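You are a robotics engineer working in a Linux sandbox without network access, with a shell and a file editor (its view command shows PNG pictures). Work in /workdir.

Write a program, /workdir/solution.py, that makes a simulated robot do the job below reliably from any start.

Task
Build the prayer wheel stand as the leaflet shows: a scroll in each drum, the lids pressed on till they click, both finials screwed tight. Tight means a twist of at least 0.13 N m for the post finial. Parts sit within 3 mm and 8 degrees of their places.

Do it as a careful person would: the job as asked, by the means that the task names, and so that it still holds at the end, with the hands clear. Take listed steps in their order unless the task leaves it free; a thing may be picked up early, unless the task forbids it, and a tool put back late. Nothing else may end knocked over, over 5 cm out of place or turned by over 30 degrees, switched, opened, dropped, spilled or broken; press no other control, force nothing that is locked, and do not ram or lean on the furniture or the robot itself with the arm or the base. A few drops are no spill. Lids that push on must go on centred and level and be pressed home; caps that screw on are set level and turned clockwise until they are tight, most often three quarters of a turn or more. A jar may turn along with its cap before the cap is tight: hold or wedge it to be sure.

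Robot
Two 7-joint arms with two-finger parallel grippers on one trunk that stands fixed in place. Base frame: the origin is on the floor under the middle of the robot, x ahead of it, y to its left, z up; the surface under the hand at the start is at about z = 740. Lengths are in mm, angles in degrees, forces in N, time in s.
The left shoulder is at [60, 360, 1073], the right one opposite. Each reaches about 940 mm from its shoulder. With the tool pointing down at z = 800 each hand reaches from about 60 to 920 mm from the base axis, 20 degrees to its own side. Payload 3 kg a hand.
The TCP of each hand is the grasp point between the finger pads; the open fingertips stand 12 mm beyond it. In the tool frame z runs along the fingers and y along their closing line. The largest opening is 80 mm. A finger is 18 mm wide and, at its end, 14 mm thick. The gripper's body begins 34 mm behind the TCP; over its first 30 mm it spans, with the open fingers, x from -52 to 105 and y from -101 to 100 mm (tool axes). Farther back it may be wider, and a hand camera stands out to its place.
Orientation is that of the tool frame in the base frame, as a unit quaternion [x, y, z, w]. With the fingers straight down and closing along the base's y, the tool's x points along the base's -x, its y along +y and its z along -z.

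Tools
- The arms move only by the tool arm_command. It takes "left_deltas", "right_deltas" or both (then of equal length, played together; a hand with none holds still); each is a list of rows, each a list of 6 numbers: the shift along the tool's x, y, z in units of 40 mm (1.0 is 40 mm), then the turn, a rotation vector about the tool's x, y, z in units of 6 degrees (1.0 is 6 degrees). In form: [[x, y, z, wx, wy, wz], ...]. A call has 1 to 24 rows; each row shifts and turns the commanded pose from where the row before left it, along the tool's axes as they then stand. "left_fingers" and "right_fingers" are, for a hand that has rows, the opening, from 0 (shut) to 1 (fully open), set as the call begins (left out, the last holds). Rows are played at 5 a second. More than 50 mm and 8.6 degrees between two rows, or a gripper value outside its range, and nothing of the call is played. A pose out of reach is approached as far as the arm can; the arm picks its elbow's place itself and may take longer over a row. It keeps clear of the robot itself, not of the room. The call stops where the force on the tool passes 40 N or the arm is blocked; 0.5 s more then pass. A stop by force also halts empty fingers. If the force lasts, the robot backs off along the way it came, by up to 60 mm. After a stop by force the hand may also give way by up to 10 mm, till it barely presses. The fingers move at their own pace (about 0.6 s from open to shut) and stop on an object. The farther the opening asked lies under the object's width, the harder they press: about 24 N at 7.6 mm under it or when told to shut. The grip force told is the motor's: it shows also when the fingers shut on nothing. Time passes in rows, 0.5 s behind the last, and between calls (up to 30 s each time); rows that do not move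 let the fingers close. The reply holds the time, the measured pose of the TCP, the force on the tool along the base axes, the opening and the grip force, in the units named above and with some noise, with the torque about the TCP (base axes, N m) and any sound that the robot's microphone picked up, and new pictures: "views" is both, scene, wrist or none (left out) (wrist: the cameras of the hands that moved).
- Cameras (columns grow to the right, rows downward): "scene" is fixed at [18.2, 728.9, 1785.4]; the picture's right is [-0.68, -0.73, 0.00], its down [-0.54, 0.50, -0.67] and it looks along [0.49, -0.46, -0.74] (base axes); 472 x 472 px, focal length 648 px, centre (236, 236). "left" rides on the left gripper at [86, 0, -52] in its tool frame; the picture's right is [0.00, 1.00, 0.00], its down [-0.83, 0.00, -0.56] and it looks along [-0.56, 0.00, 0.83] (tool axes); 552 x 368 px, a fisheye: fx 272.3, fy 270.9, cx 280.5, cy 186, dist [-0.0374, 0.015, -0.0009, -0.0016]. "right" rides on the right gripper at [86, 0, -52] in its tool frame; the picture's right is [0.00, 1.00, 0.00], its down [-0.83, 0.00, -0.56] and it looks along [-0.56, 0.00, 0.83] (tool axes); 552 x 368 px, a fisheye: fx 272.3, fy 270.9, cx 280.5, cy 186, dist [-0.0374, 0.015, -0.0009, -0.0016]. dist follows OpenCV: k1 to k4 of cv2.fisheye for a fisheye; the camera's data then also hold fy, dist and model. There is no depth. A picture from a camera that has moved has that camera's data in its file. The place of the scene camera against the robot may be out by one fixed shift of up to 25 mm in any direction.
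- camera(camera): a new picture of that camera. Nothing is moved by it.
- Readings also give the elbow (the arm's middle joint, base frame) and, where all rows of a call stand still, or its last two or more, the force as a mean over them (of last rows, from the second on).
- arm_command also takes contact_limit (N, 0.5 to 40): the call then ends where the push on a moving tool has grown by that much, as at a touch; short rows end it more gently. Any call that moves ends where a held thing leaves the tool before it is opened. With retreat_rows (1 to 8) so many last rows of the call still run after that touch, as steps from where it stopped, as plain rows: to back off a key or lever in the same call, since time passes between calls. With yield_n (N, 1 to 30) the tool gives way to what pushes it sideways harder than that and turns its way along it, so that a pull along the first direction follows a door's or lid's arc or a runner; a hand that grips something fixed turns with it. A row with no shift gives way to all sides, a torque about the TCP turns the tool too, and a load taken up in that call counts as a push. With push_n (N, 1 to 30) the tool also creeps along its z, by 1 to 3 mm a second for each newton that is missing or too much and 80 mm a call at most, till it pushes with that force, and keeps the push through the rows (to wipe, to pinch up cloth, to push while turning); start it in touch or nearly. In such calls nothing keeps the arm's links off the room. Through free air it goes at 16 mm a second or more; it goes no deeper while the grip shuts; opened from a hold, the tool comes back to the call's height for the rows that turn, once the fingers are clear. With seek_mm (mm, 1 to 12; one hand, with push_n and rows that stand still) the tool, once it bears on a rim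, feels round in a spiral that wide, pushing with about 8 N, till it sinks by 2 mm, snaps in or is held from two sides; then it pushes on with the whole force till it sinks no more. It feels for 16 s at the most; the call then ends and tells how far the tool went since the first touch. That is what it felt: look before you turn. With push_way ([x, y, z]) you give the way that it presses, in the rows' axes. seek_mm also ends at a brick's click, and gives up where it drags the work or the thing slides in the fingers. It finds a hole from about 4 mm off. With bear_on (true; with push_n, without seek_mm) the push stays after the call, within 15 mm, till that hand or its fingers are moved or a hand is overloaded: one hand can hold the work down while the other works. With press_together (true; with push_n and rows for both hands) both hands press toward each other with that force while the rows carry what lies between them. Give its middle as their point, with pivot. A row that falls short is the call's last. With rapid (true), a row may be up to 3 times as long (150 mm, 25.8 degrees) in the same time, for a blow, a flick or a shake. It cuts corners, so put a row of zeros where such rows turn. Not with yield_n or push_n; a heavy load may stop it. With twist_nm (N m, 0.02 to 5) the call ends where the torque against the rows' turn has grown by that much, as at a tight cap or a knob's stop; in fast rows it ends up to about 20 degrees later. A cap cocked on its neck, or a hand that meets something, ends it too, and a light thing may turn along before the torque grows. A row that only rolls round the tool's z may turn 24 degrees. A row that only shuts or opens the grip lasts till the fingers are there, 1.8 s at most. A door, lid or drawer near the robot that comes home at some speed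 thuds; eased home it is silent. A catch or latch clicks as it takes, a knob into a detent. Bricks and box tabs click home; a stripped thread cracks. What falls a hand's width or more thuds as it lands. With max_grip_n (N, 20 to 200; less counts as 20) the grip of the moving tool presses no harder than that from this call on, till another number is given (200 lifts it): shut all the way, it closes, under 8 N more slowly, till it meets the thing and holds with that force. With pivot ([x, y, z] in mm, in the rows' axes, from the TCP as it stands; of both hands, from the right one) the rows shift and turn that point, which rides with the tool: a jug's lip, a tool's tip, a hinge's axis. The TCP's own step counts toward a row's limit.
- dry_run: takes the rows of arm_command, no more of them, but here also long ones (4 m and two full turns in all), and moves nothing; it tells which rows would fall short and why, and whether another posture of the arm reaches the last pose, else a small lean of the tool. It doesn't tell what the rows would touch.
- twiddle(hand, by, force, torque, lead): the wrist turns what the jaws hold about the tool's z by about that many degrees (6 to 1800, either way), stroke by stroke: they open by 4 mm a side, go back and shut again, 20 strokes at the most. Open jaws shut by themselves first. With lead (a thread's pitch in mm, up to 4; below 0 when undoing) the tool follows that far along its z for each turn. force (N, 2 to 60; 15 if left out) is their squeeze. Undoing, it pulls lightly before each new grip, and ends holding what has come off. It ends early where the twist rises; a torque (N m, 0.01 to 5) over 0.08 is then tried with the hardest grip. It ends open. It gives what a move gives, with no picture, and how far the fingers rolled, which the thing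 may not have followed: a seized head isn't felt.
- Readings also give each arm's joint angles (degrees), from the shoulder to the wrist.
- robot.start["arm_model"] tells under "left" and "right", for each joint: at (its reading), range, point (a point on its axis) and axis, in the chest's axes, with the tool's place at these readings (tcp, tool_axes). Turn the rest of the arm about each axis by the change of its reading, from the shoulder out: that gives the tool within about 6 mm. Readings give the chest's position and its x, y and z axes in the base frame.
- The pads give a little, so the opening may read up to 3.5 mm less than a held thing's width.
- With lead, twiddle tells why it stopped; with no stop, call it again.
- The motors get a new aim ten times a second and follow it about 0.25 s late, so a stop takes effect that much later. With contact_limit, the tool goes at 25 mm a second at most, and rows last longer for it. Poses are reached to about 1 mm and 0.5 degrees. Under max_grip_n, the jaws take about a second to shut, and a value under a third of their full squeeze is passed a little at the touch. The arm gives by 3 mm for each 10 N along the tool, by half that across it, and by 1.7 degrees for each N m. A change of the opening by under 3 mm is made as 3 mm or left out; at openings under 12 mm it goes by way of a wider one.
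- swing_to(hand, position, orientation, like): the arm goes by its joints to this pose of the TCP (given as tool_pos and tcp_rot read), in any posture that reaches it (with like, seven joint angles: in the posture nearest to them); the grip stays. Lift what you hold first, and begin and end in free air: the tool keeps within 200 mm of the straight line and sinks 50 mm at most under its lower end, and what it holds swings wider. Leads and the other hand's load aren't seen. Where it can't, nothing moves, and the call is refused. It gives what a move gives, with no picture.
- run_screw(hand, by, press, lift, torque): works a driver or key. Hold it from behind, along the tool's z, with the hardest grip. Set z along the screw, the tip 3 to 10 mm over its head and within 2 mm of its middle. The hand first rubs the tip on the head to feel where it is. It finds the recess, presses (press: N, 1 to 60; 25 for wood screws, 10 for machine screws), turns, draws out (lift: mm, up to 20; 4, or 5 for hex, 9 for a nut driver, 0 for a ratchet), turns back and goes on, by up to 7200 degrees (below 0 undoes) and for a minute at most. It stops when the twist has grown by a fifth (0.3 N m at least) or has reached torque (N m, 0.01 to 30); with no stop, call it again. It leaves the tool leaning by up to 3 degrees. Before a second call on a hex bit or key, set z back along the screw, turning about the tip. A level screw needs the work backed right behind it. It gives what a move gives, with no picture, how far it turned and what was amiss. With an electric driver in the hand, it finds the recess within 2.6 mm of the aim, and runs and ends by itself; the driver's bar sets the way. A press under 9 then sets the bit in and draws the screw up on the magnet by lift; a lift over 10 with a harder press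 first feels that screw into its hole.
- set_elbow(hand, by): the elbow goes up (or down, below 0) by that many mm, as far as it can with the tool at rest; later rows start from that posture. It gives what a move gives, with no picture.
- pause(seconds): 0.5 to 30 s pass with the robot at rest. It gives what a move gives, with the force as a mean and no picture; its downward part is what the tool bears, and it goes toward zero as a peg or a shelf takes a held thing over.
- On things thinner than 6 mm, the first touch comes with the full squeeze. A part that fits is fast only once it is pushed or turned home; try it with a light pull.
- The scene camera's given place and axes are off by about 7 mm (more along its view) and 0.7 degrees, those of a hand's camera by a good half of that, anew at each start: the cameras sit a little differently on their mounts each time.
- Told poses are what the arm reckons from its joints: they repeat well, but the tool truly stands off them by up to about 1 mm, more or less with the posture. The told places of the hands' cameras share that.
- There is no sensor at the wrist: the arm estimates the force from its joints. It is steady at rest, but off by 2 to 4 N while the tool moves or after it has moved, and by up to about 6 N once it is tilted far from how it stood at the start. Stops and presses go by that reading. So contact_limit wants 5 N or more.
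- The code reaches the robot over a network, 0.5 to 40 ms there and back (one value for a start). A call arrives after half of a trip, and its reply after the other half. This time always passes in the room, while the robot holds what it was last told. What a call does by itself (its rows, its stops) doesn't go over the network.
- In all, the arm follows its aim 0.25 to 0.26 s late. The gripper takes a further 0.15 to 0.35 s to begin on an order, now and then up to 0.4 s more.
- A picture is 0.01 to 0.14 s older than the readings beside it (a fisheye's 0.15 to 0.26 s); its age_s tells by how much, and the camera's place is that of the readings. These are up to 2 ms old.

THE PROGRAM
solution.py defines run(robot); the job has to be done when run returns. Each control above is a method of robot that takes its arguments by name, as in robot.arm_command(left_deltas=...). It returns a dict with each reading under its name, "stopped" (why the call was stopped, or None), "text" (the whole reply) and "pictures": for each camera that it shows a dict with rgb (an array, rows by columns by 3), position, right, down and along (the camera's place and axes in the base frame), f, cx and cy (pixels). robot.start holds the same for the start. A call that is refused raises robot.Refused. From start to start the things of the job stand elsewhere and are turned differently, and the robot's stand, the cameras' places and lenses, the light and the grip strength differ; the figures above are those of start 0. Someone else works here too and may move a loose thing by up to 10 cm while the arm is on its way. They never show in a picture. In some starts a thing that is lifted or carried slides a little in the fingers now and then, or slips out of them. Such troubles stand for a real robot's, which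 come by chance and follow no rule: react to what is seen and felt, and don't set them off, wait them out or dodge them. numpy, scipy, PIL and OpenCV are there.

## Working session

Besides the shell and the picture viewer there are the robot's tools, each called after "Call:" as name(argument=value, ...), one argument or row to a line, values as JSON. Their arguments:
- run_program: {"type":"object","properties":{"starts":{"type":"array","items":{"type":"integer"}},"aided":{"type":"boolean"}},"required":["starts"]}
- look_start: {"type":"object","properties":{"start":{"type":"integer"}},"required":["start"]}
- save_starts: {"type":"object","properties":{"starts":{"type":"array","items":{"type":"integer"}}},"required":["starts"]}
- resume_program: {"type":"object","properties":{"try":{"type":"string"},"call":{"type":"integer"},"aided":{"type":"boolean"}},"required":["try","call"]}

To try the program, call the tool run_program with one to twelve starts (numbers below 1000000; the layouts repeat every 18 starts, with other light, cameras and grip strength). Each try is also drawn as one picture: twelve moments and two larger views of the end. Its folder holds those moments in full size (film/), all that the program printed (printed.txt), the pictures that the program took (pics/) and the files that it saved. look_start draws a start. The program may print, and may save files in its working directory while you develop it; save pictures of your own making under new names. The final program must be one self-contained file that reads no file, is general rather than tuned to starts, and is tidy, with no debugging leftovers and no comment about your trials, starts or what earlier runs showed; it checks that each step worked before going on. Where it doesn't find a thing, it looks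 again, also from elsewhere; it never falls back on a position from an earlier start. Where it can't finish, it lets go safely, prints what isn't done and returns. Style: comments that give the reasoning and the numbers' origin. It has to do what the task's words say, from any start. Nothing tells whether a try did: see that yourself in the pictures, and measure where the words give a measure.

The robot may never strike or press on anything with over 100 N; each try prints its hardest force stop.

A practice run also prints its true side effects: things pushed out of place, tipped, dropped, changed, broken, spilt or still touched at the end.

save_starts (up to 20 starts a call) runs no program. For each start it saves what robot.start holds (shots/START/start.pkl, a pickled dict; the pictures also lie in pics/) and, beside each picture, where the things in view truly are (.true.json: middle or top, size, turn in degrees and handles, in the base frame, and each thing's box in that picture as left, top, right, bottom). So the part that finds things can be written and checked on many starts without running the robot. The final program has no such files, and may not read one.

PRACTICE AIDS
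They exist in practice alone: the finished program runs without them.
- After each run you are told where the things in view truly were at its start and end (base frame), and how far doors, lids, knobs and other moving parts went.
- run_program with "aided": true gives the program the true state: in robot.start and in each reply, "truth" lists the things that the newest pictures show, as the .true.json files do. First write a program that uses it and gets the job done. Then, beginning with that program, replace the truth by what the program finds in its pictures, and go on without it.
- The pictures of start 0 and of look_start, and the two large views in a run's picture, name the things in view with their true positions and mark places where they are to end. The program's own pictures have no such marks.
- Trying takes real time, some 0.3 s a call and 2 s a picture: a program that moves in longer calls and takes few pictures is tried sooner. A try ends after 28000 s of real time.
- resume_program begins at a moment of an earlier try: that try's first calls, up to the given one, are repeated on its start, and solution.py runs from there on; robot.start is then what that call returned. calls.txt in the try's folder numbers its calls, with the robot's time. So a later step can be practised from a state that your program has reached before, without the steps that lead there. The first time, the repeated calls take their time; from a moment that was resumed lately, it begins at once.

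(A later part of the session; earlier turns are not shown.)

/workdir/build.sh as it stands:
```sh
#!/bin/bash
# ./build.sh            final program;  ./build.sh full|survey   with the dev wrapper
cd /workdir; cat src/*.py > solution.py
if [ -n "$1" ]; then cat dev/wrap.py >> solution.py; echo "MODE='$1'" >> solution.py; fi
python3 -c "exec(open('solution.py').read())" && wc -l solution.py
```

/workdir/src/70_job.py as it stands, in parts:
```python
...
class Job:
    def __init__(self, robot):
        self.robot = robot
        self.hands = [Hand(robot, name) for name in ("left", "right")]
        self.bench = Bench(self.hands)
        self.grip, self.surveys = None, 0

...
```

```bash
cd /workdir && cat src/60_bench.py src/40_plan.py
```

```text
# ---------------------------------------------------------------- planning

LEANS = (0, -10, 10, -20, 20, -30, 30, -40, -50)  # beyond these the camera or the gripper's plug meets the table


@dataclass
class Grip:
    """A hand's hold on a part: the part's pose counted from the hand's, in the hand's axes."""
    hand: Hand
    kind: Kind
    hold: np.ndarray
    opening: float

    def part_at(self, pose):
        return Part(self.kind, np.r_[pose[:3] + axes_of(pose) @ self.hold[:3], pose[3:] + self.hold[3:]])

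    def pose_for(self, goal):
        pose = goal - np.r_[0, 0, 0, self.hold[3:]]
        pose[:3] -= axes_of(pose) @ self.hold[:3]
        return pose

    @property
    def firm(self):
        """The pads give by up to 3.5 mm."""
        return self.hand.opening > self.kind.width - 5


def solids(parts):
    return [solid for part in parts for solid in placed(part.kind.model, part.pose)]


def tip_depth(lean):
    """How far the fingers' lowest corner lies under the TCP."""
    return 12 * np.cos(np.radians(lean)) + 9.5 * abs(np.sin(np.radians(lean)))


def yaws_for(hand, point, yaw, step):
    """The yaws, in such steps from this one, that lie near the wrist's range; the easiest first."""
    easy = bearing(point - hand.shoulder) - 40 * hand.side
    return sorted(easy + wrap(yaw - easy + np.arange(0, 360, step)), key=lambda yaw: abs(yaw - easy))


@dataclass
class Pick:
    """A way to take a part. Along counts from the beam's middle; askew, a lying part is pinched anyhow."""
    part: Part
    hand: Hand
    yaw: float
    lean: float = 0.0
    along: float = 0.0
    askew: bool = False

    @property
    def pose(self):
        """The pads' middle, 3 mm beyond the TCP, comes over the part's axis."""
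        kind = self.part.kind
        yaw = self.yaw + wrap(self.part.pose[3] - self.yaw, 180) * (kind.long or self.part.lying and not self.askew)
        pose = make_pose(self.part.point((0.47 if self.askew else 0.39) * kind.size[2]) + self.along * heading(yaw),
                         yaw, self.lean)
        pose[:3] -= 3 * tool_axes(pose)[:, 2]
        floor = self.part.pose[2] - kind.foot_height(self.part.pose[4])
        tips = max(1.5, kind.width - 33) if self.part.lying else kind.tips  # the gripper's body passes over it
        return at_height(pose, floor + tips + tip_depth(self.lean))

    @property
    def opening(self):
        kind = self.part.kind
        return min((np.hypot(kind.width / 2, kind.size[2]) if self.askew else kind.width) + 14, 80)

    def grip(self, pose):
        """The pads turn the part their way and centre it, so its pose is written with the hand's yaw."""
        part = self.part
        lean = part.pose[4] * (-1) ** round((pose[3] - part.pose[3]) / 180)
        offset = (part.pose - pose)[:3] @ axes_of(pose) * [1, 0, 1]
        return Grip(self.hand, part.kind, np.r_[offset, 0, lean - pose[4], -pose[5]], self.opening)


class Bench:
    """What is known to be on the table, and the plans that follow from it."""

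    def __init__(self, hands):
        self.hands, self.table, self.done = hands, 740.0, 0
        self.stand = self.map = self.room = None
        self.leaflet, self.loose = [], []

    def seat(self, kind, at):
        return Part(kind, shifted(self.stand, at * heading(self.stand[3]) + kind.seat * UP))

    @property
    def mounted(self):
        return [self.seat(*step) for step in STEPS[:self.done]]

    @property
    def missing(self):
        kinds = [kind for kind, _ in STEPS[self.done:]]
        for part in self.loose:
            kinds.remove(part.kind)
        return kinds

    @property
    def model(self):
        """The stand as far as it is built."""
        return STAND + [(shape, offset + [at, 0, kind.seat]) for kind, at in STEPS[:self.done] for shape, offset in kind.model]

    def blocks(self, without=None):
        if self.stand is None:
            return [block((600, 0), self.table + 50, 2000)]
        foot, yaw = self.stand[:3], self.stand[3]
        pins = [block(foot + at * heading(yaw), foot[2] + height, radius) for places, height, radius in
                ((AXLES, AXLE_TIP, 2.5), (POSTS, POST_TOP, 11), (POSTS, STUD_TIP, 2.7)) for at in places]
        parts = [part.block for part in self.mounted + self.loose if part is not without]
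        return [block(foot, foot[2] + BASE_TOP, 0, (150, 45), yaw)] + pins + parts + self.leaflet

    def screens(self, without=None):
        """The solids that may hide a part."""
        return placed(self.model, self.stand) + solids(part for part in self.loose if part is not without)

    def gap(self, hand, pose, opening, blocks):
        return -1 if strain(hand, pose) > 0 else clearance(hand, pose, opening, np.array(blocks), self.table)

    def mounting_yaw(self, hand, seat):
        """The gripper's wide body has to lie across the base, or it would meet the posts."""
        pose = Pick(seat, hand, 0).pose
        return next((yaw for yaw in yaws_for(hand, pose[:3], seat.pose[3], 180)
                     if strain(hand, make_pose(pose[:3], yaw)) <= 0), None)

    def picks(self, part, hands, leans, least):
        """Yields free ways to take the part, the plainest first."""
        blocks = self.blocks(part)
        for askew, lean, hand in product((False, True)[:1 + part.lying], leans, hands):
            any_yaw = askew or not (part.lying or part.kind.long)
            along = 136 * -np.sign(lean) if part.kind.long else 0  # a hand leans outwards, or it would meet the beam
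            best, widest = None, least
            for yaw in yaws_for(hand, part.middle, part.pose[3], 5 if any_yaw else 180):
                pick = Pick(part, hand, yaw, lean, along, askew)
                gap = self.gap(hand, pick.pose, pick.opening, blocks)
                if gap >= least and not any_yaw:
                    yield pick
                elif gap >= widest:
                    best, widest = pick, gap
                    if gap > 12:
                        break
            if best:
                yield best

    def spots(self, part):
        """Places on the table, far from other things and from its edge, yet near the part and the stand."""
        grid, room = self.map.grid[::5, ::5].reshape(-1, 3), self.room[::5, ::5].ravel()
        free = gaps(grid, np.array(self.blocks(part))).min(1) - part.kind.size[1]
        way = np.linalg.norm(grid - part.middle, axis=1) + np.linalg.norm(grid - self.stand[:3], axis=1)
        usable = (free > 20) & (room > 50)
        merits = (np.minimum(free, 80) + np.minimum(room, 130) - 0.15 * way)[usable]
        grid = grid[usable]
        while len(grid):
            spot = grid[merits.argmax()]
            yield spot
            apart = np.linalg.norm(grid - spot, axis=1) > 35
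            grid, merits = grid[apart], merits[apart]

    def landings(self, grip, part, lean, spots):
        """Ways to set a held part down with the hand at this lean: the hand's pose, and the part as it will rest."""
        hand, kind, blocks = grip.hand, grip.kind, self.blocks(part)
        tilt = lean + grip.hold[4]
        for spot in spots:
            for yaw in yaws_for(hand, spot, self.stand[3], 30):
                goal = make_pose(spot + kind.foot_height(tilt) * UP, yaw, tilt)
                pose = grip.pose_for(goal)
                pose[2] = max(pose[2], self.table + 1 + tip_depth(lean))
                rest = Part(kind, goal if abs(tilt) > 45 else make_pose(spot, yaw))
                if self.gap(hand, pose, grip.opening, blocks) >= 8 and self.fits(rest, blocks):
                    yield pose, rest
                    if not (rest.lying or kind.long):
                        break

    def fits(self, part, blocks):
        cells = np.round((part.hull - self.map.grid[0, 0])[:, :2] / 2).astype(int)
        cells = np.clip(cells, 0, np.array(self.room.shape) - 1)
        return self.room[tuple(cells.T)].min() > 20 and gaps(part.hull, np.array(blocks)).min() > 12

    def plan(self, part, relays, least):
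        """The next pick, and where to set the part down, if it can be mounted after so many set-downs.

        A part is set down to pass it to the other hand, to get it out of a corner, or to stand it up."""
        if relays == 0:
            seat = self.seat(*STEPS[self.done])
            hands = [hand for hand in self.hands if not part.lying and self.mounting_yaw(hand, seat) is not None]
            return next(((pick, None) for pick in self.picks(part, hands, [0], least)), None)
        righting = part.lying and relays == 1
        spots = list(islice(self.spots(part), 60))
        for pick in self.picks(part, self.hands, (30, -50, 20, -40) if righting else LEANS, least):
            grip = pick.grip(pick.pose)
            # The wrist can't turn a lying part quite upright, but from 32 degrees it falls onto its foot.
            lean = np.clip(-grip.hold[4], min(LEANS), max(LEANS)) if righting else pick.lean
            if righting and (pick.askew or abs(lean + grip.hold[4]) > 33):
                continue
            for pose, rest in self.landings(grip, part, lean, spots):
                if self.later(part, rest).plan(rest, relays - 1, 10):
                    return pick, pose
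        return None

    def later(self, part, rest):
        """The bench when the part's turn has come, with the part resting so."""
        bench = copy(self)
        bench.done = [kind for kind, _ in STEPS].index(part.kind, self.done)
        kinds = [kind for kind, _ in STEPS[bench.done:]]
        bench.loose = [rest] + [other for other in self.loose if other is not part and other.kind in kinds]
        return bench

    def next_move(self):
        """The pick and set-down that the present step needs next; no set-down means mounting."""
        kind = STEPS[self.done][0]
        parts, others = ([part for part in self.loose if (part.kind is kind) == own] for own in (True, False))
        # The stand grows as it is built, so what it would wall in is taken out beforehand.
        trapped = [part for part in others if not any(self.later(part, part).picks(part, self.hands, LEANS, 6))]
        near = [other for other in others if any(np.linalg.norm(other.middle - part.middle) < 130 for part in parts)]
        for group, first, least in ((trapped, 1, 3), (parts, 0, 3), (near, 1, 3), (parts, 0, 0)):
            for relays, part in product(range(first, 3), group):
                if move := self.plan(part, relays, least):
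                    return move
        raise Trouble(f"no {kind.name} can be taken")

    def route(self, hand, goal, opening, grip):
        """Up, across and down, as low as is safe: a part that slips out should not fall far."""
        blocks = np.array(self.blocks() + [block((600, 0), self.table + 50, 2000)])  # parts may have been moved
        for height in range(800, 1021, 10):
            start, end = (at_height(pose, max(pose[2], height)) for pose in (hand.aim, goal))
            count = int(np.linalg.norm((end - start)[:3]) / 20 + np.abs(end - start)[3:].sum() / 6) + 2
            if all(clearance(hand, pose, opening, blocks, self.table) > 10
                   and not (grip and gaps(grip.part_at(pose).hull, blocks).min() < 10)
                   for pose in np.linspace(start, end, count)):
                return [start, end, goal]
        raise Trouble(f"the {hand.name} hand has no free way")


# ---------------------------------------------------------------- clearance and reach

def block(centre, top, radius, half=(0.0, 0.0), yaw=0.0):
    """An obstacle: an upright prism whose footprint is a box grown by a radius."""
    return np.array([centre[0], centre[1], *heading(yaw)[:2], *half, radius, top])


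def gaps(points, blocks):
    """The distance of each point from each block."""
    x, y = (points[:, None, i] - blocks[:, i] for i in (0, 1))
    along = np.maximum(np.abs(x * blocks[:, 2] + y * blocks[:, 3]) - blocks[:, 4], 0)
    across = np.maximum(np.abs(y * blocks[:, 2] - x * blocks[:, 3]) - blocks[:, 5], 0)
    return np.hypot(np.maximum(np.hypot(along, across) - blocks[:, 6], 0),
                    np.maximum(points[:, None, 2] - blocks[:, 7], 0))


def shell(corners, spacing):
    """Points on the faces of a solid with eight corners."""
    corners = np.reshape(corners, (2, 2, 2, 3))
    counts = [int(np.linalg.norm(np.diff(corners, axis=i), axis=-1).max() / spacing) + 2 for i in range(3)]
    weights = [np.linspace([1, 0], [0, 1], count) for count in counts]
    face = np.ones(counts, bool)
    face[1:-1, 1:-1, 1:-1] = False
    return np.einsum("ai,bj,ck,ijkd->abcd", *weights, corners)[face]


FINGER = np.vstack([shell(corners, 7) for corners in FINGER_BLOCKS])
CAMERA = shell(box((-14, 14), (-14, 14), (-14, 14)) @ turn("y", -34).T + [92, 0, -65], 12)
FLANGE = [44 * heading(angle) - depth * UP for angle in range(0, 360, 15) for depth in range(106, 160, 10)]
# With the gripper's body, its plug, its camera's stick and the flange's lobe, all in the tool frame.
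BODY = np.vstack([CAMERA, FLANGE] + [shell(box(*spans), 12) for spans in (
    ((-24, 24), (-102, 102), (-100, -34)), ((-52, -24), (-17, 17), (-80, -42)), ((24, 80), (-10, 10), (-100, -66)),
    ((-28, 28), (30, 90), (-150, -110)))])


def wrist(hand, pose):
    """The wrist's middle lies 207 mm behind the TCP and 88 mm aside, towards the shoulder (arm_model)."""
    along = tool_axes(pose)[:, 2]
    behind = pose[:3] - 207 * along
    aside = np.cross(along, np.cross(hand.shoulder - behind, along))
    return behind, behind + 88 * aside / np.linalg.norm(aside)


def strain(hand, pose):
    """Over 0 where the arm would be too long, too short or at the end of its last joint."""
    length = np.linalg.norm(wrist(hand, pose)[1] - hand.shoulder)
    twist = hand.side * (pose[3] - bearing(pose[:3] - hand.shoulder))
    # Upper arm and forearm span 719 mm at most; the last joint runs from -209 to 119 degrees.
    return max(length - 704, 260 - length, twist - 100, -190 - twist)


def clearance(hand, pose, opening, blocks, table):
    """The least gap round the hand. The body's gaps count 6 mm less, as it should pass wider."""
    fingers = FINGER + [0, opening / 2, 0]
    behind, middle = wrist(hand, pose)
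    forearm = middle + (hand.shoulder + 250 * UP - middle) * np.linspace(0, 0.4, 5)[:, None]
    points = np.vstack([pose[:3] + np.vstack([fingers, fingers * [1, -1, 1], BODY]) @ tool_axes(pose).T,
                        behind, (behind + middle) / 2, forearm])
    padding = np.repeat([0.0, 6.0, 55.0, 62.0], [2 * len(FINGER), len(BODY), 2, 5])
    over_table = (points[:, 2] - table - padding)[2 * len(FINGER):].min() + 12
    near = blocks[gaps(pose[None, :3], blocks)[0] < 330]
    return min((gaps(points, near) - padding[:, None]).min(initial=99.0), over_table)
```

```bash
cd /workdir && cat src/25_shapes.py src/30_parts.py
```

```text
# ---------------------------------------------------------------- fitting shapes to pictures

class Turned:
    """A solid turned about z from a profile of (height, radius); rims are its visible circles."""

    def __init__(self, profile, rims):
        self.profile, self.rims = np.array(profile, float), rims

    def contains(self, points):
        radius = np.interp(points[..., 2], *self.profile.T, left=0, right=0)
        return np.hypot(points[..., 0], points[..., 1]) < radius - 0.5

    def curves(self, eye):
        for height, radius in self.rims:
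            angles = np.linspace(0, 2 * np.pi, int(14 + 2 * radius))
            yield np.c_[radius * np.cos(angles), radius * np.sin(angles), np.full(len(angles), height)]
        # Each cone of the profile ends, as seen, along the two lines where the rays graze it.
        for low, high in zip(self.profile, self.profile[1:]):
            rise, flare = high - low
            cosine = (low[1] - flare / max(rise, 1e-3) * (low[0] - eye[2])) / np.hypot(*eye[:2])
            if abs(cosine) < 1:
                height, radius = np.linspace(low, high, int(2 + np.hypot(rise, flare) / 3)).T
                for angle in np.arctan2(eye[1], eye[0]) + np.arccos(cosine) * np.array([-1, 1]):
                    yield np.c_[radius * np.cos(angle), radius * np.sin(angle), height]


class Slab:
    """A box that stands on the origin."""

    def __init__(self, length, width, height):
        self.corners = box((-length / 2, length / 2), (-width / 2, width / 2), (0, height))

    def contains(self, points):
        return ((points > self.corners[0, 0, 0] + 0.5) & (points < self.corners[1, 1, 1] - 0.5)).all(-1)

    def curves(self, eye):
        for axis in range(3):
            for start, end in np.moveaxis(self.corners, axis, 2).reshape(4, 2, 3):
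                yield np.linspace(start, end, int(3 + np.linalg.norm(end - start) / 5))


def placed(model, pose):
    """A model is a list of (shape, offset); this gives each shape's origin and axes in the room."""
    axes = axes_of(pose)
    return [(shape, pose[:3] + axes @ offset, axes) for shape, offset in model]


def visible_edges(view, model, pose, screens):
    """Points on the model's edges that the view shows, and the edges' normals in the picture."""
    solids = placed(model, pose)
    ends = np.hstack([np.stack([curve[:-1], curve[1:]]) @ axes.T + origin for shape, origin, axes in solids
                      for curve in shape.curves((view.origin - origin) @ axes)])
    points, (first, second) = ends.mean(0), view.project(ends)
    shown = read(view.clear, (first + second)[None] / 2)[0] > 0.99
    points, along = points[shown], (second - first)[shown]
    rays = view.origin - points
    shares = np.minimum(np.geomspace(1, 240, 36) / np.linalg.norm(rays, axis=1)[:, None], 1)
    walk = points[:, None] + shares[..., None] * rays[:, None]
    shown = np.ones(len(points), bool)
    for shape, origin, axes in solids + list(screens):
        shown &= ~shape.contains((walk - origin) @ axes).any(1)
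    normals = along[:, ::-1] * [1, -1] / np.maximum(np.linalg.norm(along, axis=1), 1e-6)[:, None]
    return points[shown], normals[shown]


def sample_edges(views, model, pose, ways, screens):
    """Per view: the edge points' pixels, their normals, and how far a step of each way shifts them."""
    for view in views:
        points, normals = visible_edges(view, model, pose, screens)
        if len(points) > 5:
            pixels, local = view.project(points), (points - pose[:3]) @ axes_of(pose)
            moved = np.array([view.project(near[:3] + local @ axes_of(near).T) for near in pose + ways / 10])
            yield view, pixels, normals, 10 * (moved - pixels).transpose(1, 0, 2)


def search(views, model, pose, ways, screens=()):
    """The pose, within one step of each way, whose edges lie on the most contrast; and that score."""
    samples = [(view, *(values[::len(values) // 200 + 1] for values in rest))
               for view, *rest in sample_edges(views, model, pose, ways, screens)]
    if not samples:
        return pose, 0.0
    leaders, dice = np.zeros((1, len(ways))), np.random.default_rng(0)
    for size, level in ((1, 2), (0.35, 1), (0.15, 1), (0.05, 0)):
        steps = dice.choice(leaders, 100 * len(ways) ** 2)
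        steps = np.clip(steps + size * dice.uniform(-1, 1, steps.shape), -1, 1)
        merits = []
        for view, pixels, normals, shifts in samples:
            products = read(view.contrast[level], pixels[:, None] + steps @ shifts)
            merits.append((products @ (normals[:, [0, 0, 1]] * normals[:, [0, 1, 1]] * [1, 2, 1])[..., None])[..., 0])
        scores = np.vstack(merits).mean(0)
        leaders = steps[np.argsort(-scores)[:25]]
    return pose + leaders[0] @ ways, scores.max()


def refine(views, model, pose, ways, screens=()):
    """Least squares on the nearest edges; gives the pose and the share of its edges that were found."""
    offsets, share = np.arange(-4, 4.1, 0.5), 0.0
    for slack in (1.5, 0.8, 0.6):
        slopes, contrasts = [], []
        for view, pixels, normals, shifts in sample_edges(views, model, pose, ways, screens):
            line = pixels[:, None] + offsets[:, None] * normals[:, None]
            before, after = (read(view.smooth, line + side * normals[:, None]) for side in (-0.7, 0.7))
            contrasts.append(np.linalg.norm(after - before, axis=2) * read(view.clear, line))
            slopes.append((shifts @ normals[..., None])[..., 0])
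        if not slopes:
            break
        slopes, contrasts = np.vstack(slopes), np.vstack(contrasts)
        peak = 1 + (contrasts * np.exp(-offsets ** 2 / 12))[:, 1:-1].argmax(1)
        left, top, right = (contrasts[np.arange(len(peak)), peak + i] for i in (-1, 0, 1))
        misses = offsets[peak] + 0.25 * np.clip((right - left) / np.maximum(2 * top - left - right, 1e-3), -2, 2)

        def residuals(step):
            return np.r_[np.sqrt(top / (top + 12)) * (slopes @ step - misses), 0.5 * step]

        step = least_squares(residuals, np.zeros(len(ways)), loss="cauchy", f_scale=slack).x
        pose, share = pose + step @ ways, np.mean((top > 6) & (np.abs(slopes @ step - misses) < 1.2))
    return pose, share


# ---------------------------------------------------------------- the kit

@dataclass(eq=False)
class Kind:
    """A kind of part. Heights count from its foot; all sizes were measured on the kit by camera."""
    name: str
    model: list
    size: tuple  # half length, half width, height
    face: tuple  # what shows it from above: colour, height, and the gap to where that colour has ended
    tips: float  # height of the fingertips in a grip from above
    width: float  # what the fingers close on
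    seat: float  # height of its foot over the table in the finished stand
    pin: float  # height of the tip of the pin that it goes over
    rests: tuple = ()  # leans at which it can lie on its side

    @cached_property
    def hull(self):
        length, width, height = self.size
        return shell(box((-length, length), (-width, width), (0, height)), 12)

    @property
    def long(self):
        return self.size[0] > self.size[1]

    def foot_height(self, lean):
        """How high the foot's middle is when the part touches the table at this lean."""
        if self.long:
            return self.size[0] * abs(np.sin(np.radians(lean)))
        height, radius = self.model[0][0].profile.T
        return np.max(radius * abs(np.sin(np.radians(lean))) - height * np.cos(np.radians(lean)))


def turned(profile, rims, along=(0.0,)):
    return [(Turned(profile, rims), np.array([x, 0.0, 0.0])) for x in along]


AXLE_TIP, STUD_TIP, POST_TOP, BASE_TOP = 116.0, 129.5, 105.7, 21.0
AXLES, POSTS = (-72.0, 0.0, 72.0), (-125.0, 125.0)  # along the base, left to right as the leaflet draws it
# The base's edges are rounded, so its outline is a little inside its 300 by 90 mm.
STAND = [(Slab(298.4, 88.5, 20.6), np.zeros(3))] + turned(
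    [(22, 2.5), (115, 2.5), (AXLE_TIP, 1)], [(115.3, 2)], AXLES) + turned(
    [(22, 11), (30, 11), (33, 8.5), (60, 11), (88, 8), (98, 10.8), (POST_TOP, 10.8), (105.8, 2.7), (STUD_TIP, 2.7)],
    [(POST_TOP, 10.8), (STUD_TIP, 2.7)], POSTS)

RING = Kind("ring", turned([(0, 10.6), (9, 10.7)], [(9, 10.7), (9, 3.1)]),
            (11, 11, 9), ("white", 9, 3), 1.5, 21, 22, AXLE_TIP)
# A drum is open, so it counts as solid only up to just under its scroll's top.
DRUMS = tuple(Kind(colour + " drum", turned([(0, 26.4), (43, 26.4)], [(0, 26.5), (50, 26.5), (50, 23.4)]),
                   (26.5, 26.5, 50), ("copper", 49, 4), 33, 53, 31, AXLE_TIP, (90,))
              for colour in ("blue", "red", "green"))
SCROLL = Kind("scroll", turned([(0, 19.7), (40, 19.7)], [(0, 19.7), (40, 19.7), (40, 3.9)]),
              (20, 20, 40), ("white", 40, 3), 25, 39, 35, AXLE_TIP, (90,))
LID = Kind("lid", turned([(0, 22.5), (5.5, 22.5), (5.6, 27), (7.8, 27), (14.5, 8.8), (25.4, 8.8)],
                         [(7.5, 27), (25.4, 8.6), (25.4, 3.5)]),
           (27, 27, 25), ("gold", 9, 3), 15, 18, 76, AXLE_TIP)
BEAM = Kind("beam", [(Slab(294, 32, 14), np.zeros(3))] + turned([(0, 0)], [(14, 4)], AXLES + POSTS),
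            (147, 16, 14), ("lacquer", 14, 3), 1.5, 32, POST_TOP, STUD_TIP)
FINIAL = Kind("finial", turned([(0, 12.3), (13.4, 13), (18.8, 6.4), (23.4, 9), (27.9, 4.2), (36.5, 0.8)],
                               [(0, 12.3), (13.4, 13), (23.4, 9)]),
              (13, 13, 36), ("gold", 12, 9), 2.5, 25, 119.7, STUD_TIP, (90, 112))

# The leaflet's steps 2 to 7: which part goes where along the base.
STEPS = ([(RING, at) for at in AXLES] + list(zip(DRUMS, AXLES)) + [(SCROLL, at) for at in AXLES]
         + [(LID, at) for at in AXLES] + [(BEAM, 0.0)] + [(FINIAL, at) for at in POSTS])


@dataclass(eq=False)
class Part:
    """A part, the pose of its foot, and the share of its edges that the pictures showed."""
    kind: Kind
    pose: np.ndarray
    share: float = 0.0

    @property
    def lying(self):
        return abs(self.pose[4]) > 45

    def point(self, height):
        return self.pose[:3] + axes_of(self.pose)[:, 2] * height

    @property
    def middle(self):
        return self.point(self.kind.size[2] / 2)

    @property
    def hull(self):
        return self.pose[:3] + self.kind.hull @ axes_of(self.pose).T

    @property
    def block(self):
        length, width, height = self.kind.size
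        top = self.hull[:, 2].max()
        if self.lying or self.kind.long:
            return block(self.middle, top, 0, (height / 2 if self.lying else length, width), self.pose[3])
        return block(self.middle, top, width)
```

```bash
cd /workdir && cat src/50_find.py dev/wrap.py dev/lib.py
```

```text
# ---------------------------------------------------------------- finding things

class TableMap:
    """Views laid over each other on levels above the table, in cells of 2 mm."""

    def __init__(self, views, table, low, high):
        self.views, self.table = views, table
        self.grid = level_grid(low, high, 2.0, table)
        self.wood, self.seen = self.colour("wood", 0)

    def colour(self, name, height):
        """The share of the views, the sharper ones counting more, that show this colour at each cell."""
        grid, total, weights = self.grid + height * UP, 0.0, 1e-6
        for view in self.views:
            pixels, coarseness = view.project(grid), view.coarseness(grid)
            weight = read(view.clear, pixels) * np.maximum(3.5 - coarseness, 0) ** 2 / coarseness
            total, weights = total + weight * read(view.colours[name], pixels), weights + weight
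        return np.float32(total / weights), weights > 0.05

    def gaps(self, blocks):
        """Each cell's distance from the nearest of the blocks."""
        cells = (self.grid * [1, 1, 0]).reshape(-1, 3)
        return reduce(np.minimum, (gaps(cells, np.array([one]))[:, 0] for one in blocks),
                      np.full(len(cells), 999.0)).reshape(self.wood.shape)

    def match(self, image, half, radius, margin, yaws):
        """For each cell: how well a footprint there is filled and bordered, and at which yaw."""
        span = 2 * int(np.hypot(*half) + radius + margin + 8) // 2 * 2
        cells = level_grid((-span // 2, -span // 2), (span // 2 + 1, span // 2 + 1), 2.0, 0.0)
        scores = []
        for yaw in yaws:
            gap = gaps(cells.reshape(-1, 3), block((0, 0), 0, radius, half, yaw)[None]).reshape(cells.shape[:2])
            inside, border = gap == 0, (gap > margin) & (gap < margin + 6)
            scores.append(cv2.filter2D(image, -1, inside / inside.sum() - border / border.sum()))
        return np.max(scores, axis=0), np.asarray(yaws)[np.argmax(scores, axis=0)]

    def peaks(self, scores, yaws, least, apart):
        """Yields the poses of the peaks, the best first."""
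        scores = scores.copy()
        while scores.max() > least:
            cell = np.unravel_index(scores.argmax(), scores.shape)
            yield make_pose(self.grid[cell], yaws[cell])
            scores[np.linalg.norm(self.grid - self.grid[cell], axis=2) < apart] = 0

    def views_of(self, point, count=4):
        shown = [view for view in self.views if read(view.clear, view.project(point[None, None]))[0, 0] > 0]
        return sorted(shown, key=lambda view: view.coarseness(point))[:count]

    def stand(self, model):
        scores, yaws = self.match(self.colour("lacquer", BASE_TOP)[0], (148, 43), 0, 4, range(-180, 0, 5))
        for pose in self.peaks(scores, yaws, 0.4, 100):
            pose, share = fit(self.views_of(pose[:3], 6), model, pose, ways(pose, 8, 8, 1.5, 4))
            if share > 0.35:
                # The leaflet draws the gold stripe in front, which tells the left end from the right.
                gold = self.colour("gold", BASE_TOP)[0]
                sides = [gold[self.gaps([block(pose[:3] + side * heading(pose[3] - 90), 0, 0, (135, 6), pose[3])]) == 0]
                         for side in (36, -36)]
                return pose + [0, 0, 0, 180 * (sides[1].sum() > sides[0].sum()), 0, 0]
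        return None

    def leaflet(self):
        """The leaflet as a stair of blocks. It is 437 mm wide and leans back by 28 degrees."""
        paper = np.maximum(self.colour("white", 0)[0], self.colour("lacquer", 0)[0])
        scores, yaws = self.match(np.where(self.seen, paper / 2 + (1 - self.wood) / 2, 0.5),
                                  (40, 218), 0, 3, range(-24, 25, 3))
        scores *= np.roll(blur(self.wood, 10), 40, axis=0) > 0.4  # it has table before it, unlike the floor
        for pose in self.peaks(scores, yaws, 0.3, 999):
            return [block(pose[:3] + (depth - 35) * heading(pose[3]), self.table + (depth + 10) / np.tan(np.radians(28)),
                          0, (5, 222), pose[3]) for depth in range(0, 150, 10)]
        return []

    def parts(self, kinds, blocks):
        """Up to one part for each of these kinds, outside the blocks; the best fits win."""
        found = []
        on_table = blur(self.wood, 20) > 0.25
        for sort in (BEAM,), DRUMS, (SCROLL,), (LID,), (FINIAL,), (RING,):  # large ones hide small ghosts
            wanted, kind = [kind for kind in kinds if kind in sort], sort[0]
            if not wanted:
                continue
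            (length, width, _), (colour, height, margin) = kind.size, kind.face
            footprint = ((length, width), 0, margin, range(-180, 0, 4)) if kind.long else ((0, 0), width - 1, margin, [0])
            scores, yaws = self.match(self.colour(colour, height)[0], *footprint)
            scores *= on_table & (self.gaps(blocks + [part.block for part in found]) > 0.7 * width)
            spots = islice(self.peaks(scores, yaws, 0.4, length + width), len(wanted) + 3)
            fits = [identify(self.views_of(spot[:3]), kind, spot) for spot in spots]
            for part in sorted(filter(None, fits), key=lambda part: -part.share):
                part.kind = drum_colour(self.views, part) if sort is DRUMS else kind
                if part.kind in wanted and all(np.linalg.norm(part.middle - other.middle) > width for other in found):
                    wanted.remove(part.kind)
                    found.append(part)
        return found

    def room(self, blocks):
        """Each cell's distance from where the table ends or something unknown stands."""
        bare = (blur(self.wood, 3) > 0.35) | (self.gaps(blocks) < 30)
        return 2 * cv2.distanceTransform(np.pad(np.uint8(bare), 1), cv2.DIST_L2, 5)[1:-1, 1:-1]


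def ways(pose, along, across, up, yaw=0.0, lean=0.0):
    """The steps that a fit may take from a pose; those of size 0 are left out."""
    steps = np.diag([along, across, up, yaw, lean, 0.0])
    steps[:, :3] = steps[:, :3] @ turn("z", pose[3]).T
    return steps[steps.any(axis=1)]


def fit(views, model, pose, steps, screens=()):
    return refine(views, model, search(views, model, pose, steps, screens)[0], steps, screens)


def resting(kind, middle, yaw, lean, table):
    pose = make_pose(at_height(middle, table + kind.foot_height(lean)), yaw, lean)
    pose[:2] -= axes_of(pose)[:2, 2] * 0.35 * kind.size[2]
    return pose


def identify(views, kind, spot):
    """The part that a blob of colour at this spot is. A finial shows the same blob however it lies."""
    poses = [spot]
    if kind is FINIAL:
        poses += [resting(kind, spot[:3], yaw, lean, spot[2]) for lean in kind.rests for yaw in range(0, 360, 30)]
        poses = [max((search(views[:3], kind.model, pose, ways(pose, 6, 6, 0, 18 * (pose[4] > 0)))
                      for pose in poses), key=lambda result: result[1])[0]]
    return measure(views, Part(kind, poses[0]), 6)


def measure(views, part, span, screens=()):
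    """The part fitted anew within that span of its pose, or None if the views don't show it there."""
    turning = 4 if part.kind.long else 2 * span if part.lying else 0
    pose, share = fit(views, part.kind.model, part.pose, ways(part.pose, span, span, 0.8, turning), screens)
    part = Part(part.kind, pose, share)
    # True parts show two thirds of their edges or more; shadows and clutter seldom show over half.
    return part if share > 0.52 and covered(views, part) > 0.45 else None


def covered(views, part):
    """The share of the part's face, or of its body if it lies, that has the colour it should have."""
    (length, width, _), (colour, height, _) = part.kind.size, part.kind.face
    angles = np.linspace(0, 2 * np.pi, 24)
    points = np.c_[0.7 * length * np.cos(angles), 0.7 * width * np.sin(angles), np.full(24, height)]
    points = (part.pose[:3] + points @ axes_of(part.pose).T)[None]
    shown = right = 1e-6
    for view in views:
        pixels = view.project(points)
        clear = read(view.clear, pixels)
        shown, right = shown + clear.sum(), right + (clear * read(view.colours[colour], pixels)).sum()
    return right / shown


def drum_colour(views, drum):
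    """Votes on the band round the drum's middle, where that faces a camera."""
    votes, axes = np.zeros(3), axes_of(drum.pose)
    normals = np.array([heading(angle) for angle in range(0, 360, 10) for _ in range(3)]) @ axes.T
    points = drum.pose[:3] + 26 * normals + np.resize([19, 25, 31], len(normals))[:, None] * axes[:, 2]
    for view in views:
        rays, pixels = view.origin - points, view.project(points[None])
        red, yellow, light = read(view.tone, pixels)[0].T
        facing = (rays * normals).sum(1) > 0.3 * np.linalg.norm(rays, axis=1)
        usable = facing & (read(view.clear, pixels)[0] > 0.99) & (view.coarseness(points) < 3) & (light < -0.4)
        votes += [(usable & band).sum() for band in
                  ((yellow < -0.2) & (red < 0.15), (yellow > 0.1) & (red > 0.4), (yellow > 0.15) & (red < -0.08))]
    return DRUMS[votes.argmax()] if votes.max() > 4 else None


# ======== dev wrapper
import pickle,time,traceback
np.set_printoptions(suppress=True,linewidth=200,precision=1)
LOG=[]; CALLS=[0]; TAG=['']
KIND={'shell bearing ring':RING,'blue prayer drum':DRUMS[0],'red prayer drum':DRUMS[1],'green prayer drum':DRUMS[2],'mantra scroll':SCROLL,'drum lid':LID,'top beam':BEAM,'post finial':FINIAL}
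def F(a,n=1): return '['+' '.join(f'{x:.{n}f}' for x in a)+']'
def P(*a): print(f'#{CALLS[0]:<4d}',*a)
class Proxy:
    def __init__(s,r): s.r=r; s.start=r.start; s.Refused=r.Refused
    def __getattr__(s,n):
        f=getattr(s.r,n)
        def g(**k):
            CALLS[0]+=1; r=f(**k); h='left' if 'left_deltas' in k or k.get('hand')=='left' else 'right'
            if r['stopped'] or r.get('heard') or 'push_n' in k or n=='twiddle':
                P('   ',n,{a:b for a,b in k.items() if 'deltas' not in a},F(r[h+'_tool_pos']),'F',F(r[h+'_force']),'op',r[h+'_opening'],{a:str(b)[:110] for a,b in r.items() if b and not a.startswith(('left','right','chest')) and a not in('pictures','text','truth','time') and 'stopped in' not in a})
            return r
        return g
_look=Hand.look
def look(s):
    v=_look(s); p=dict(v.picture); p['rgb']=cv2.imencode('.webp',np.asarray(p['rgb'],np.uint8),[cv2.IMWRITE_WEBP_QUALITY,97])[1]
    v.idx=len(LOG); v.truth=s.reply.get('truth',[]); j=JOB[0]
    LOG.append(dict(call=CALLS[0],tag=TAG[0],hand=s.name,pic=p,pose=v.pose,opening=v.opening,truth=v.truth,mount=s.mount,done=j.bench.done,stand=j.bench.stand,hold=j.grip and j.grip.hold.copy(),loose=[(q.kind.name,q.pose.copy()) for q in j.bench.loose])); return v
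Hand.look=look
def terr(view,part):
    c=[np.array(t['centre'])-part.middle for t in getattr(view,'truth',[]) if KIND.get(t['name']) is part.kind]
    return 'true-est '+F(min(c,key=np.linalg.norm)) if c else ''
def traced(name,before=None,after=None):
    f=getattr(Job,name)
    def g(s,*a,**k):
        old=TAG[0]; TAG[0]=name; b=before(s,*a) if before else None
        try: r=f(s,*a,**k)
        finally: TAG[0]=old
        if after: after(s,r,b,*a)
        return r
    setattr(Job,name,g)
traced('survey',None,lambda s,r,b:P('survey: table',round(s.bench.table,2),'stand',F(s.bench.stand[:4]),'leaf',F(s.bench.leaflet[0][:4]) if s.bench.leaflet else None,'missing',[k.name for k in s.bench.missing],'mounts',[F(h.mount,2) for h in s.hands]))
traced('search',lambda s,h,p:P('SEARCH',F(p)),lambda s,r,b,h,p:P('  near:',[(q.kind.name,F(q.pose,0)) for q in s.bench.loose if np.linalg.norm(q.middle-p)<200],'missing',[k.name for k in s.bench.missing]))
traced('take',lambda s,k:P('take',k.part.kind.name,F(k.part.pose[:5]),k.hand.name,F(k.pose[3:5],0),k.along or '','t',round(k.hand.reply['time'])),lambda s,r,b,k:P('  taken' if r else '  NOT TAKEN','op',k.hand.opening,'miss',F((k.hand.pose-k.pose)[:4]),'j',F(k.hand.joints,0)))
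traced('set_down',None,lambda s,r,b,p:P('  set down',F(p),'as',F(s.bench.loose[-1].pose[:5])))
traced('gauge_grip',lambda s:s.grip.hold.copy(),lambda s,r,b:P('  hold',F(s.grip.hold),'change',F(s.grip.hold-b)))
traced('watch_grip',lambda s,v:s.grip.hold.copy(),lambda s,r,b,v:P('  held',terr(v,s.grip.part_at(v.pose)),'SLID '+F(s.grip.hold-b) if np.any(s.grip.hold!=b) else ''))
traced('locate_stand',lambda s,v:s.bench.stand.copy(),lambda s,r,b,v:P('  stand',F(s.bench.stand[:4],2),'change',F((s.bench.stand-b)[:4]),[t['centre'] for t in v[-1].truth if 'base' in t['name']] or ''))
traced('thread',None,lambda s,r,b,at:P('  threaded: off seat',F((s.grip.part_at(s.grip.hand.pose).pose-s.bench.seat(s.grip.kind,at).pose)[:4]),'F',s.grip.hand.reply[s.grip.hand.name+'_force']))
traced('seated',None,lambda s,r,b,h,k,at:P('  seated' if r else '  NOT SEATED'))
_fit=fit; LAST=[0]
def fit(*a,**k):
    r=_fit(*a,**k); LAST[0]=r
    if TAG[0] in('locate_stand','watch_grip'): print(f'         ({TAG[0]} share {r[1]:.2f} d{F((r[0]-a[2])[:5])} pic {a[0][-1].idx})')
    return r
_measure=measure
def measure(views,part,span,screens=()):
    r=_measure(views,part,span,screens)
    if TAG[0] in('take','seated'):
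        q=Part(part.kind,LAST[0][0]); P('  measure pic',views[0].idx,'ok' if r else 'NONE',f'share {LAST[0][1]:.2f} cov {covered(views,q):.2f}','d',F((q.pose-part.pose)[:4]),terr(views[0],q))
    return r
JOB=[None]
def dump():
    j=JOB[0]; pickle.dump(dict(log=LOG,mounts={h.name:h.mount for h in j.hands},table=j.bench.table),open('log2.pkl','wb'))
def run(robot):
    job=JOB[0]=Job(Proxy(robot)); t0=time.time()
    try:
        if MODE=='survey': job.survey()
        else:
            try: job.build()
            finally: job.finish()
    finally:
        dump(); P('real',round(time.time()-t0),'s; pics',len(LOG))
import glob,pickle,sys,time,os
exec(''.join(open(f).read() for f in sorted(glob.glob('/workdir/src/[0-8]*.py'))))
np.set_printoptions(suppress=True,linewidth=160,precision=2)
SETS={int(d.split('start')[1]):d for d in glob.glob('/workdir/runs/00[89]_start*')}
MOUNTS=pickle.load(open('/workdir/dev/mounts.pkl','rb')) if os.path.exists('/workdir/dev/mounts.pkl') else {}
KIND={'shell bearing ring':RING,'blue prayer drum':DRUMS[0],'red prayer drum':DRUMS[1],'green prayer drum':DRUMS[2],'mantra scroll':SCROLL,'drum lid':LID,'top beam':BEAM,'post finial':FINIAL}
def toview(l,mount):
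    tag,h,pic,r=l
    A=Rotation.from_quat(r[h+'_tcp_rot']).as_matrix()
    y,p,ro=Rotation.from_matrix(A@FINGERS_DOWN).as_euler('ZYX',degrees=True)
    v=View(pic,mount,make_pose(r[h+'_tool_pos'],y,-p,ro),r[h+'_opening']); v.tag=tag; v.hand=h; v.truth=r.get('truth',[]); return v
def load(s,start=None):
    L=pickle.load(open((SETS[s] if isinstance(s,int) else '/workdir/runs/'+s)+'/log.pkl','rb'))
    start=s if isinstance(s,int) else int(s.split('start')[1])
    T={}
    for l in L:
        for t in l[3].get('truth',[]): T[(t['name'],tuple(t['centre']))]=t
    return [toview(l,MOUNTS.get((start,l[1]),np.zeros(7))) for l in L],list(T.values())
def sheet(ims,nc,name='dev/m.png'):
    ims=[np.clip(i,0,255).astype(np.uint8) for i in ims]
    ims=[np.dstack([i]*3) if i.ndim==2 else i for i in ims]
    while len(ims)%nc: ims.append(ims[0]*0)
    cv2.imwrite('/workdir/'+name,np.vstack([np.hstack(ims[i:i+nc]) for i in range(0,len(ims),nc)])[...,::-1])
def overlay(v,model,pose,size=70,scale=5,screens=(),centre=None,draw=True):
    pts,n=visible_edges(v,model,pose,screens); px=v.project(pts)
    c=centre if centre is not None else ((px.max(0)+px.min(0))/2 if len(px) else v.centre)
    if size is None: size=max(20,(px.max(0)-px.min(0)).max()*0.62); scale=180/size
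    N=int(round(2*size*scale)); M=np.array([[scale,0,N/2-c[0]*scale],[0,scale,N/2-c[1]*scale]])
    im=np.clip(cv2.warpAffine(v.rgb,M,(N,N),flags=cv2.INTER_CUBIC),0,255).astype(np.uint8)
    if draw:
        for p in px: cv2.circle(im,tuple(np.int32((M@[*p,1])*16)),18,(0,255,255),-1,cv2.LINE_AA,4)
    return im
O=np.zeros(3)
def load2(d):
    D=pickle.load(open('/workdir/runs/'+d+'/log2.pkl','rb')); V=[]
    for l in D['log']:
        p=dict(l['pic']); p['rgb']=cv2.imdecode(p['rgb'],1); v=View(p,D['mounts'][l['hand']],l['pose'],l['opening'])
        v.tag,v.hand,v.truth,v.log=l['tag'],l['hand'],l['truth'],l; V.append(v)
    return V,D
class FakeHand(Hand):
    def __init__(s,n):
        s.name=n; s.side=1 if n=='left' else -1; s.shoulder=np.array([60.,360.*s.side,1073.]); s.aim=make_pose((420,620*s.side,1020),0)
ALLK={k.name:k for k,_ in STEPS}
def bench_at(l,table=740.3):
    B=Bench([FakeHand('left'),FakeHand('right')]); B.table=table; B.stand=l['stand']; B.done=l['done']; B.loose=[Part(ALLK[n],p) for n,p in l['loose']]; return B
```

```bash
cd /workdir && sed -i 's/self.grip, self.surveys = None, 0/self.grip, self.first_view, self.surveys = None, None, 0/' src/70_job.py && ./build.sh full
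```

```text
1369 solution.py
```

Call:
run_program(
  starts=[0],
  aided=true,
)

```text
start 0: the program ran to its end; ended at 647 s after 377 calls; force stops 1, the hardest at 54 N; side effects: none; picture: runs/021_start0/film.png
truly, at the start (base frame, mm): shell bearing ring middle [627.0, -77.0, 744.0], turned 99.0 degrees; blue prayer drum middle [709.0, 390.0, 765.0], turned 55.0 degrees; mantra scroll middle [545.0, 516.0, 760.0], turned 3.0 degrees; shell bearing ring middle [710.0, -243.0, 744.0], turned 15.0 degrees; red prayer drum middle [598.0, 441.0, 765.0], turned 6.0 degrees; mantra scroll middle [511.0, 401.0, 760.0], turned -148.0 degrees; shell bearing ring middle [624.0, -29.0, 744.0], turned -44.0 degrees; green prayer drum middle [697.0, 509.0, 765.0], turned 130.0 degrees; mantra scroll middle [818.0, 416.0, 760.0], turned 158.0 degrees; top beam middle [597.0, 211.0, 747.0], turned -98.0 degrees; drum lid middle [802.0, 124.0, 753.0], turned 165.0 degrees; drum lid middle [635.0, -243.0, 753.0], turned 95.0 degrees; drum lid middle [625.0, -162.0, 753.0], turned 113.0 degrees; post finial middle [520.0, 211.0, 753.0], turned -18.0 degrees; post finial middle [703.0, -91.0, 753.0], turned 137.0 degrees; wheel stand base middle [700.0, 150.0, 805.0], turned -90.0 degrees
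truly, at the end (base frame, mm): blue prayer drum middle [695.0, 141.0, 796.0], turned -4.0 degrees; mantra scroll middle [686.0, -3.0, 795.0], turned -69.0 degrees; shell bearing ring middle [686.0, -4.0, 766.0], turned 52.0 degrees; red prayer drum middle [691.0, 69.0, 796.0], turned -66.0 degrees; mantra scroll middle [695.0, 141.0, 795.0], turned 154.0 degrees; shell bearing ring middle [690.0, 69.0, 766.0], turned -49.0 degrees; green prayer drum middle [685.0, -3.0, 796.0], turned 61.0 degrees; mantra scroll middle [689.0, 69.0, 795.0], turned 99.0 degrees; top beam middle [597.0, 211.0, 747.0], turned -98.0 degrees; drum lid middle [802.0, 124.0, 753.0], turned 165.0 degrees; drum lid middle [635.0, -243.0, 753.0], turned 95.0 degrees; drum lid middle [625.0, -162.0, 753.0], turned 113.0 degrees; post finial middle [520.0, 211.0, 753.0], turned -18.0 degrees; post finial middle [702.0, -95.0, 753.0], turned -127.0 degrees
7] op 39.4 {'stopped': 'stopped in row 13 (left hand): the force on the tool changed by as much as was asked; the commanded pose now l'}
#190    threaded: off seat [0.4 0.2 23.0 -0.2] F [0.2, 0.7, 0.7]
         (locate_stand share 0.74 d[-0.3 -0.4 1.2 0.1 0.0] pic 58)
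#194    stand [700.48 149.75 739.70 -90.04] change [-0.3 -0.4 1.2 0.1] [[700.0, 150.0, 805.0]]
#194    measure pic 58 ok share 0.94 cov 0.92 d [-1.6 1.2 0.6 0.0] true-est [0.1 -0.9 -0.3]
#194    seated
Mounted the scroll.
#194  take scroll [544.6 517.2 739.8 0.0 0.0] left [-20 0]  t 320
#199    measure pic 59 ok share 0.88 cov 1.00 d [0.5 -0.3 -0.2 0.0] true-est [-0.1 -0.9 0.4]
#202    taken op 39.4 miss [0.1 0.0 0.6 -0.0] j [3 28 -17 133 23 21 -54]
#203    hold [-0.2 0.2 -37.4 0.0 -0.2 -0.2] change [0.0 0.2 0.2 0.0 0.0 0.0]
         (watch_grip share 0.56 d[-0.1 -2.4 0.0 0.0 3.7] pic 61)
#206    held true-est [0.2 1.2 0.2] SLID [2.4 -0.1 0.0 0.0 3.7 0.0]
         (locate_stand share 0.70 d[1.9 -0.1 -1.0 -0.6 0.0] pic 61)
#206    stand [702.38 149.62 738.72 -90.65] change [1.9 -0.1 -1.0 -0.6] [[700.0, 150.0, 805.0]]
         (watch_grip share 0.63 d[0.3 1.2 -0.5 0.0 -1.9] pic 62)
#209    held true-est [-0.8 0.3 0.1] 
         (locate_stand share 0.65 d[-1.5 0.5 0.4 0.8 0.0] pic 62)
#209    stand [700.89 150.09 739.09 -89.90] change [-1.5 0.5 0.4 0.8] [[700.0, 150.0, 805.0]]
#211    threaded: off seat [0.5 -0.4 23.1 -0.0] F [-1.0, 0.4, 1.8]
         (locate_stand share 0.70 d[-0.4 0.0 0.7 -0.1 0.0] pic 63)
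#215    stand [700.52 150.11 739.76 -89.99] change [-0.4 0.0 0.7 -0.1] [[700.0, 150.0, 805.0]]
#215    measure pic 63 ok share 1.00 cov 0.91 d [0.6 1.9 0.4 0.0] true-est [-0.1 -1.0 -0.2]
#215    seated
Mounted the scroll.
#215  take lid [625.0 -162.1 740.2 0.0 0.0] left [-85 0]  t 352
#216      arm_command {'left_fingers': 0.4} [671.2 -45.2 880.3] F [1.0 -1.0 0.1] op 32.0 {'stopped': 'stopped in row 5 (left hand): the force on the tool passed its limit at 54 N (the readings are from after the ', 'stops so far': '1, the hardest at 54 N'}
Trouble with the lid: the left hand was stopped: stopped in row 5 (left hand): the force on the tool passed its limit at 54 N (the readings are from after the stop); the commanded pose is now the measured one.
Trouble with the lid: the base is not seen.
Trouble with the lid: the base is not seen.
Trouble with the lid: the base is not seen.
Trouble with the lid: the base is not seen.
Not mounted: lid, lid, lid, beam, finial, finial.
#377  real 528 s; pics 136
```

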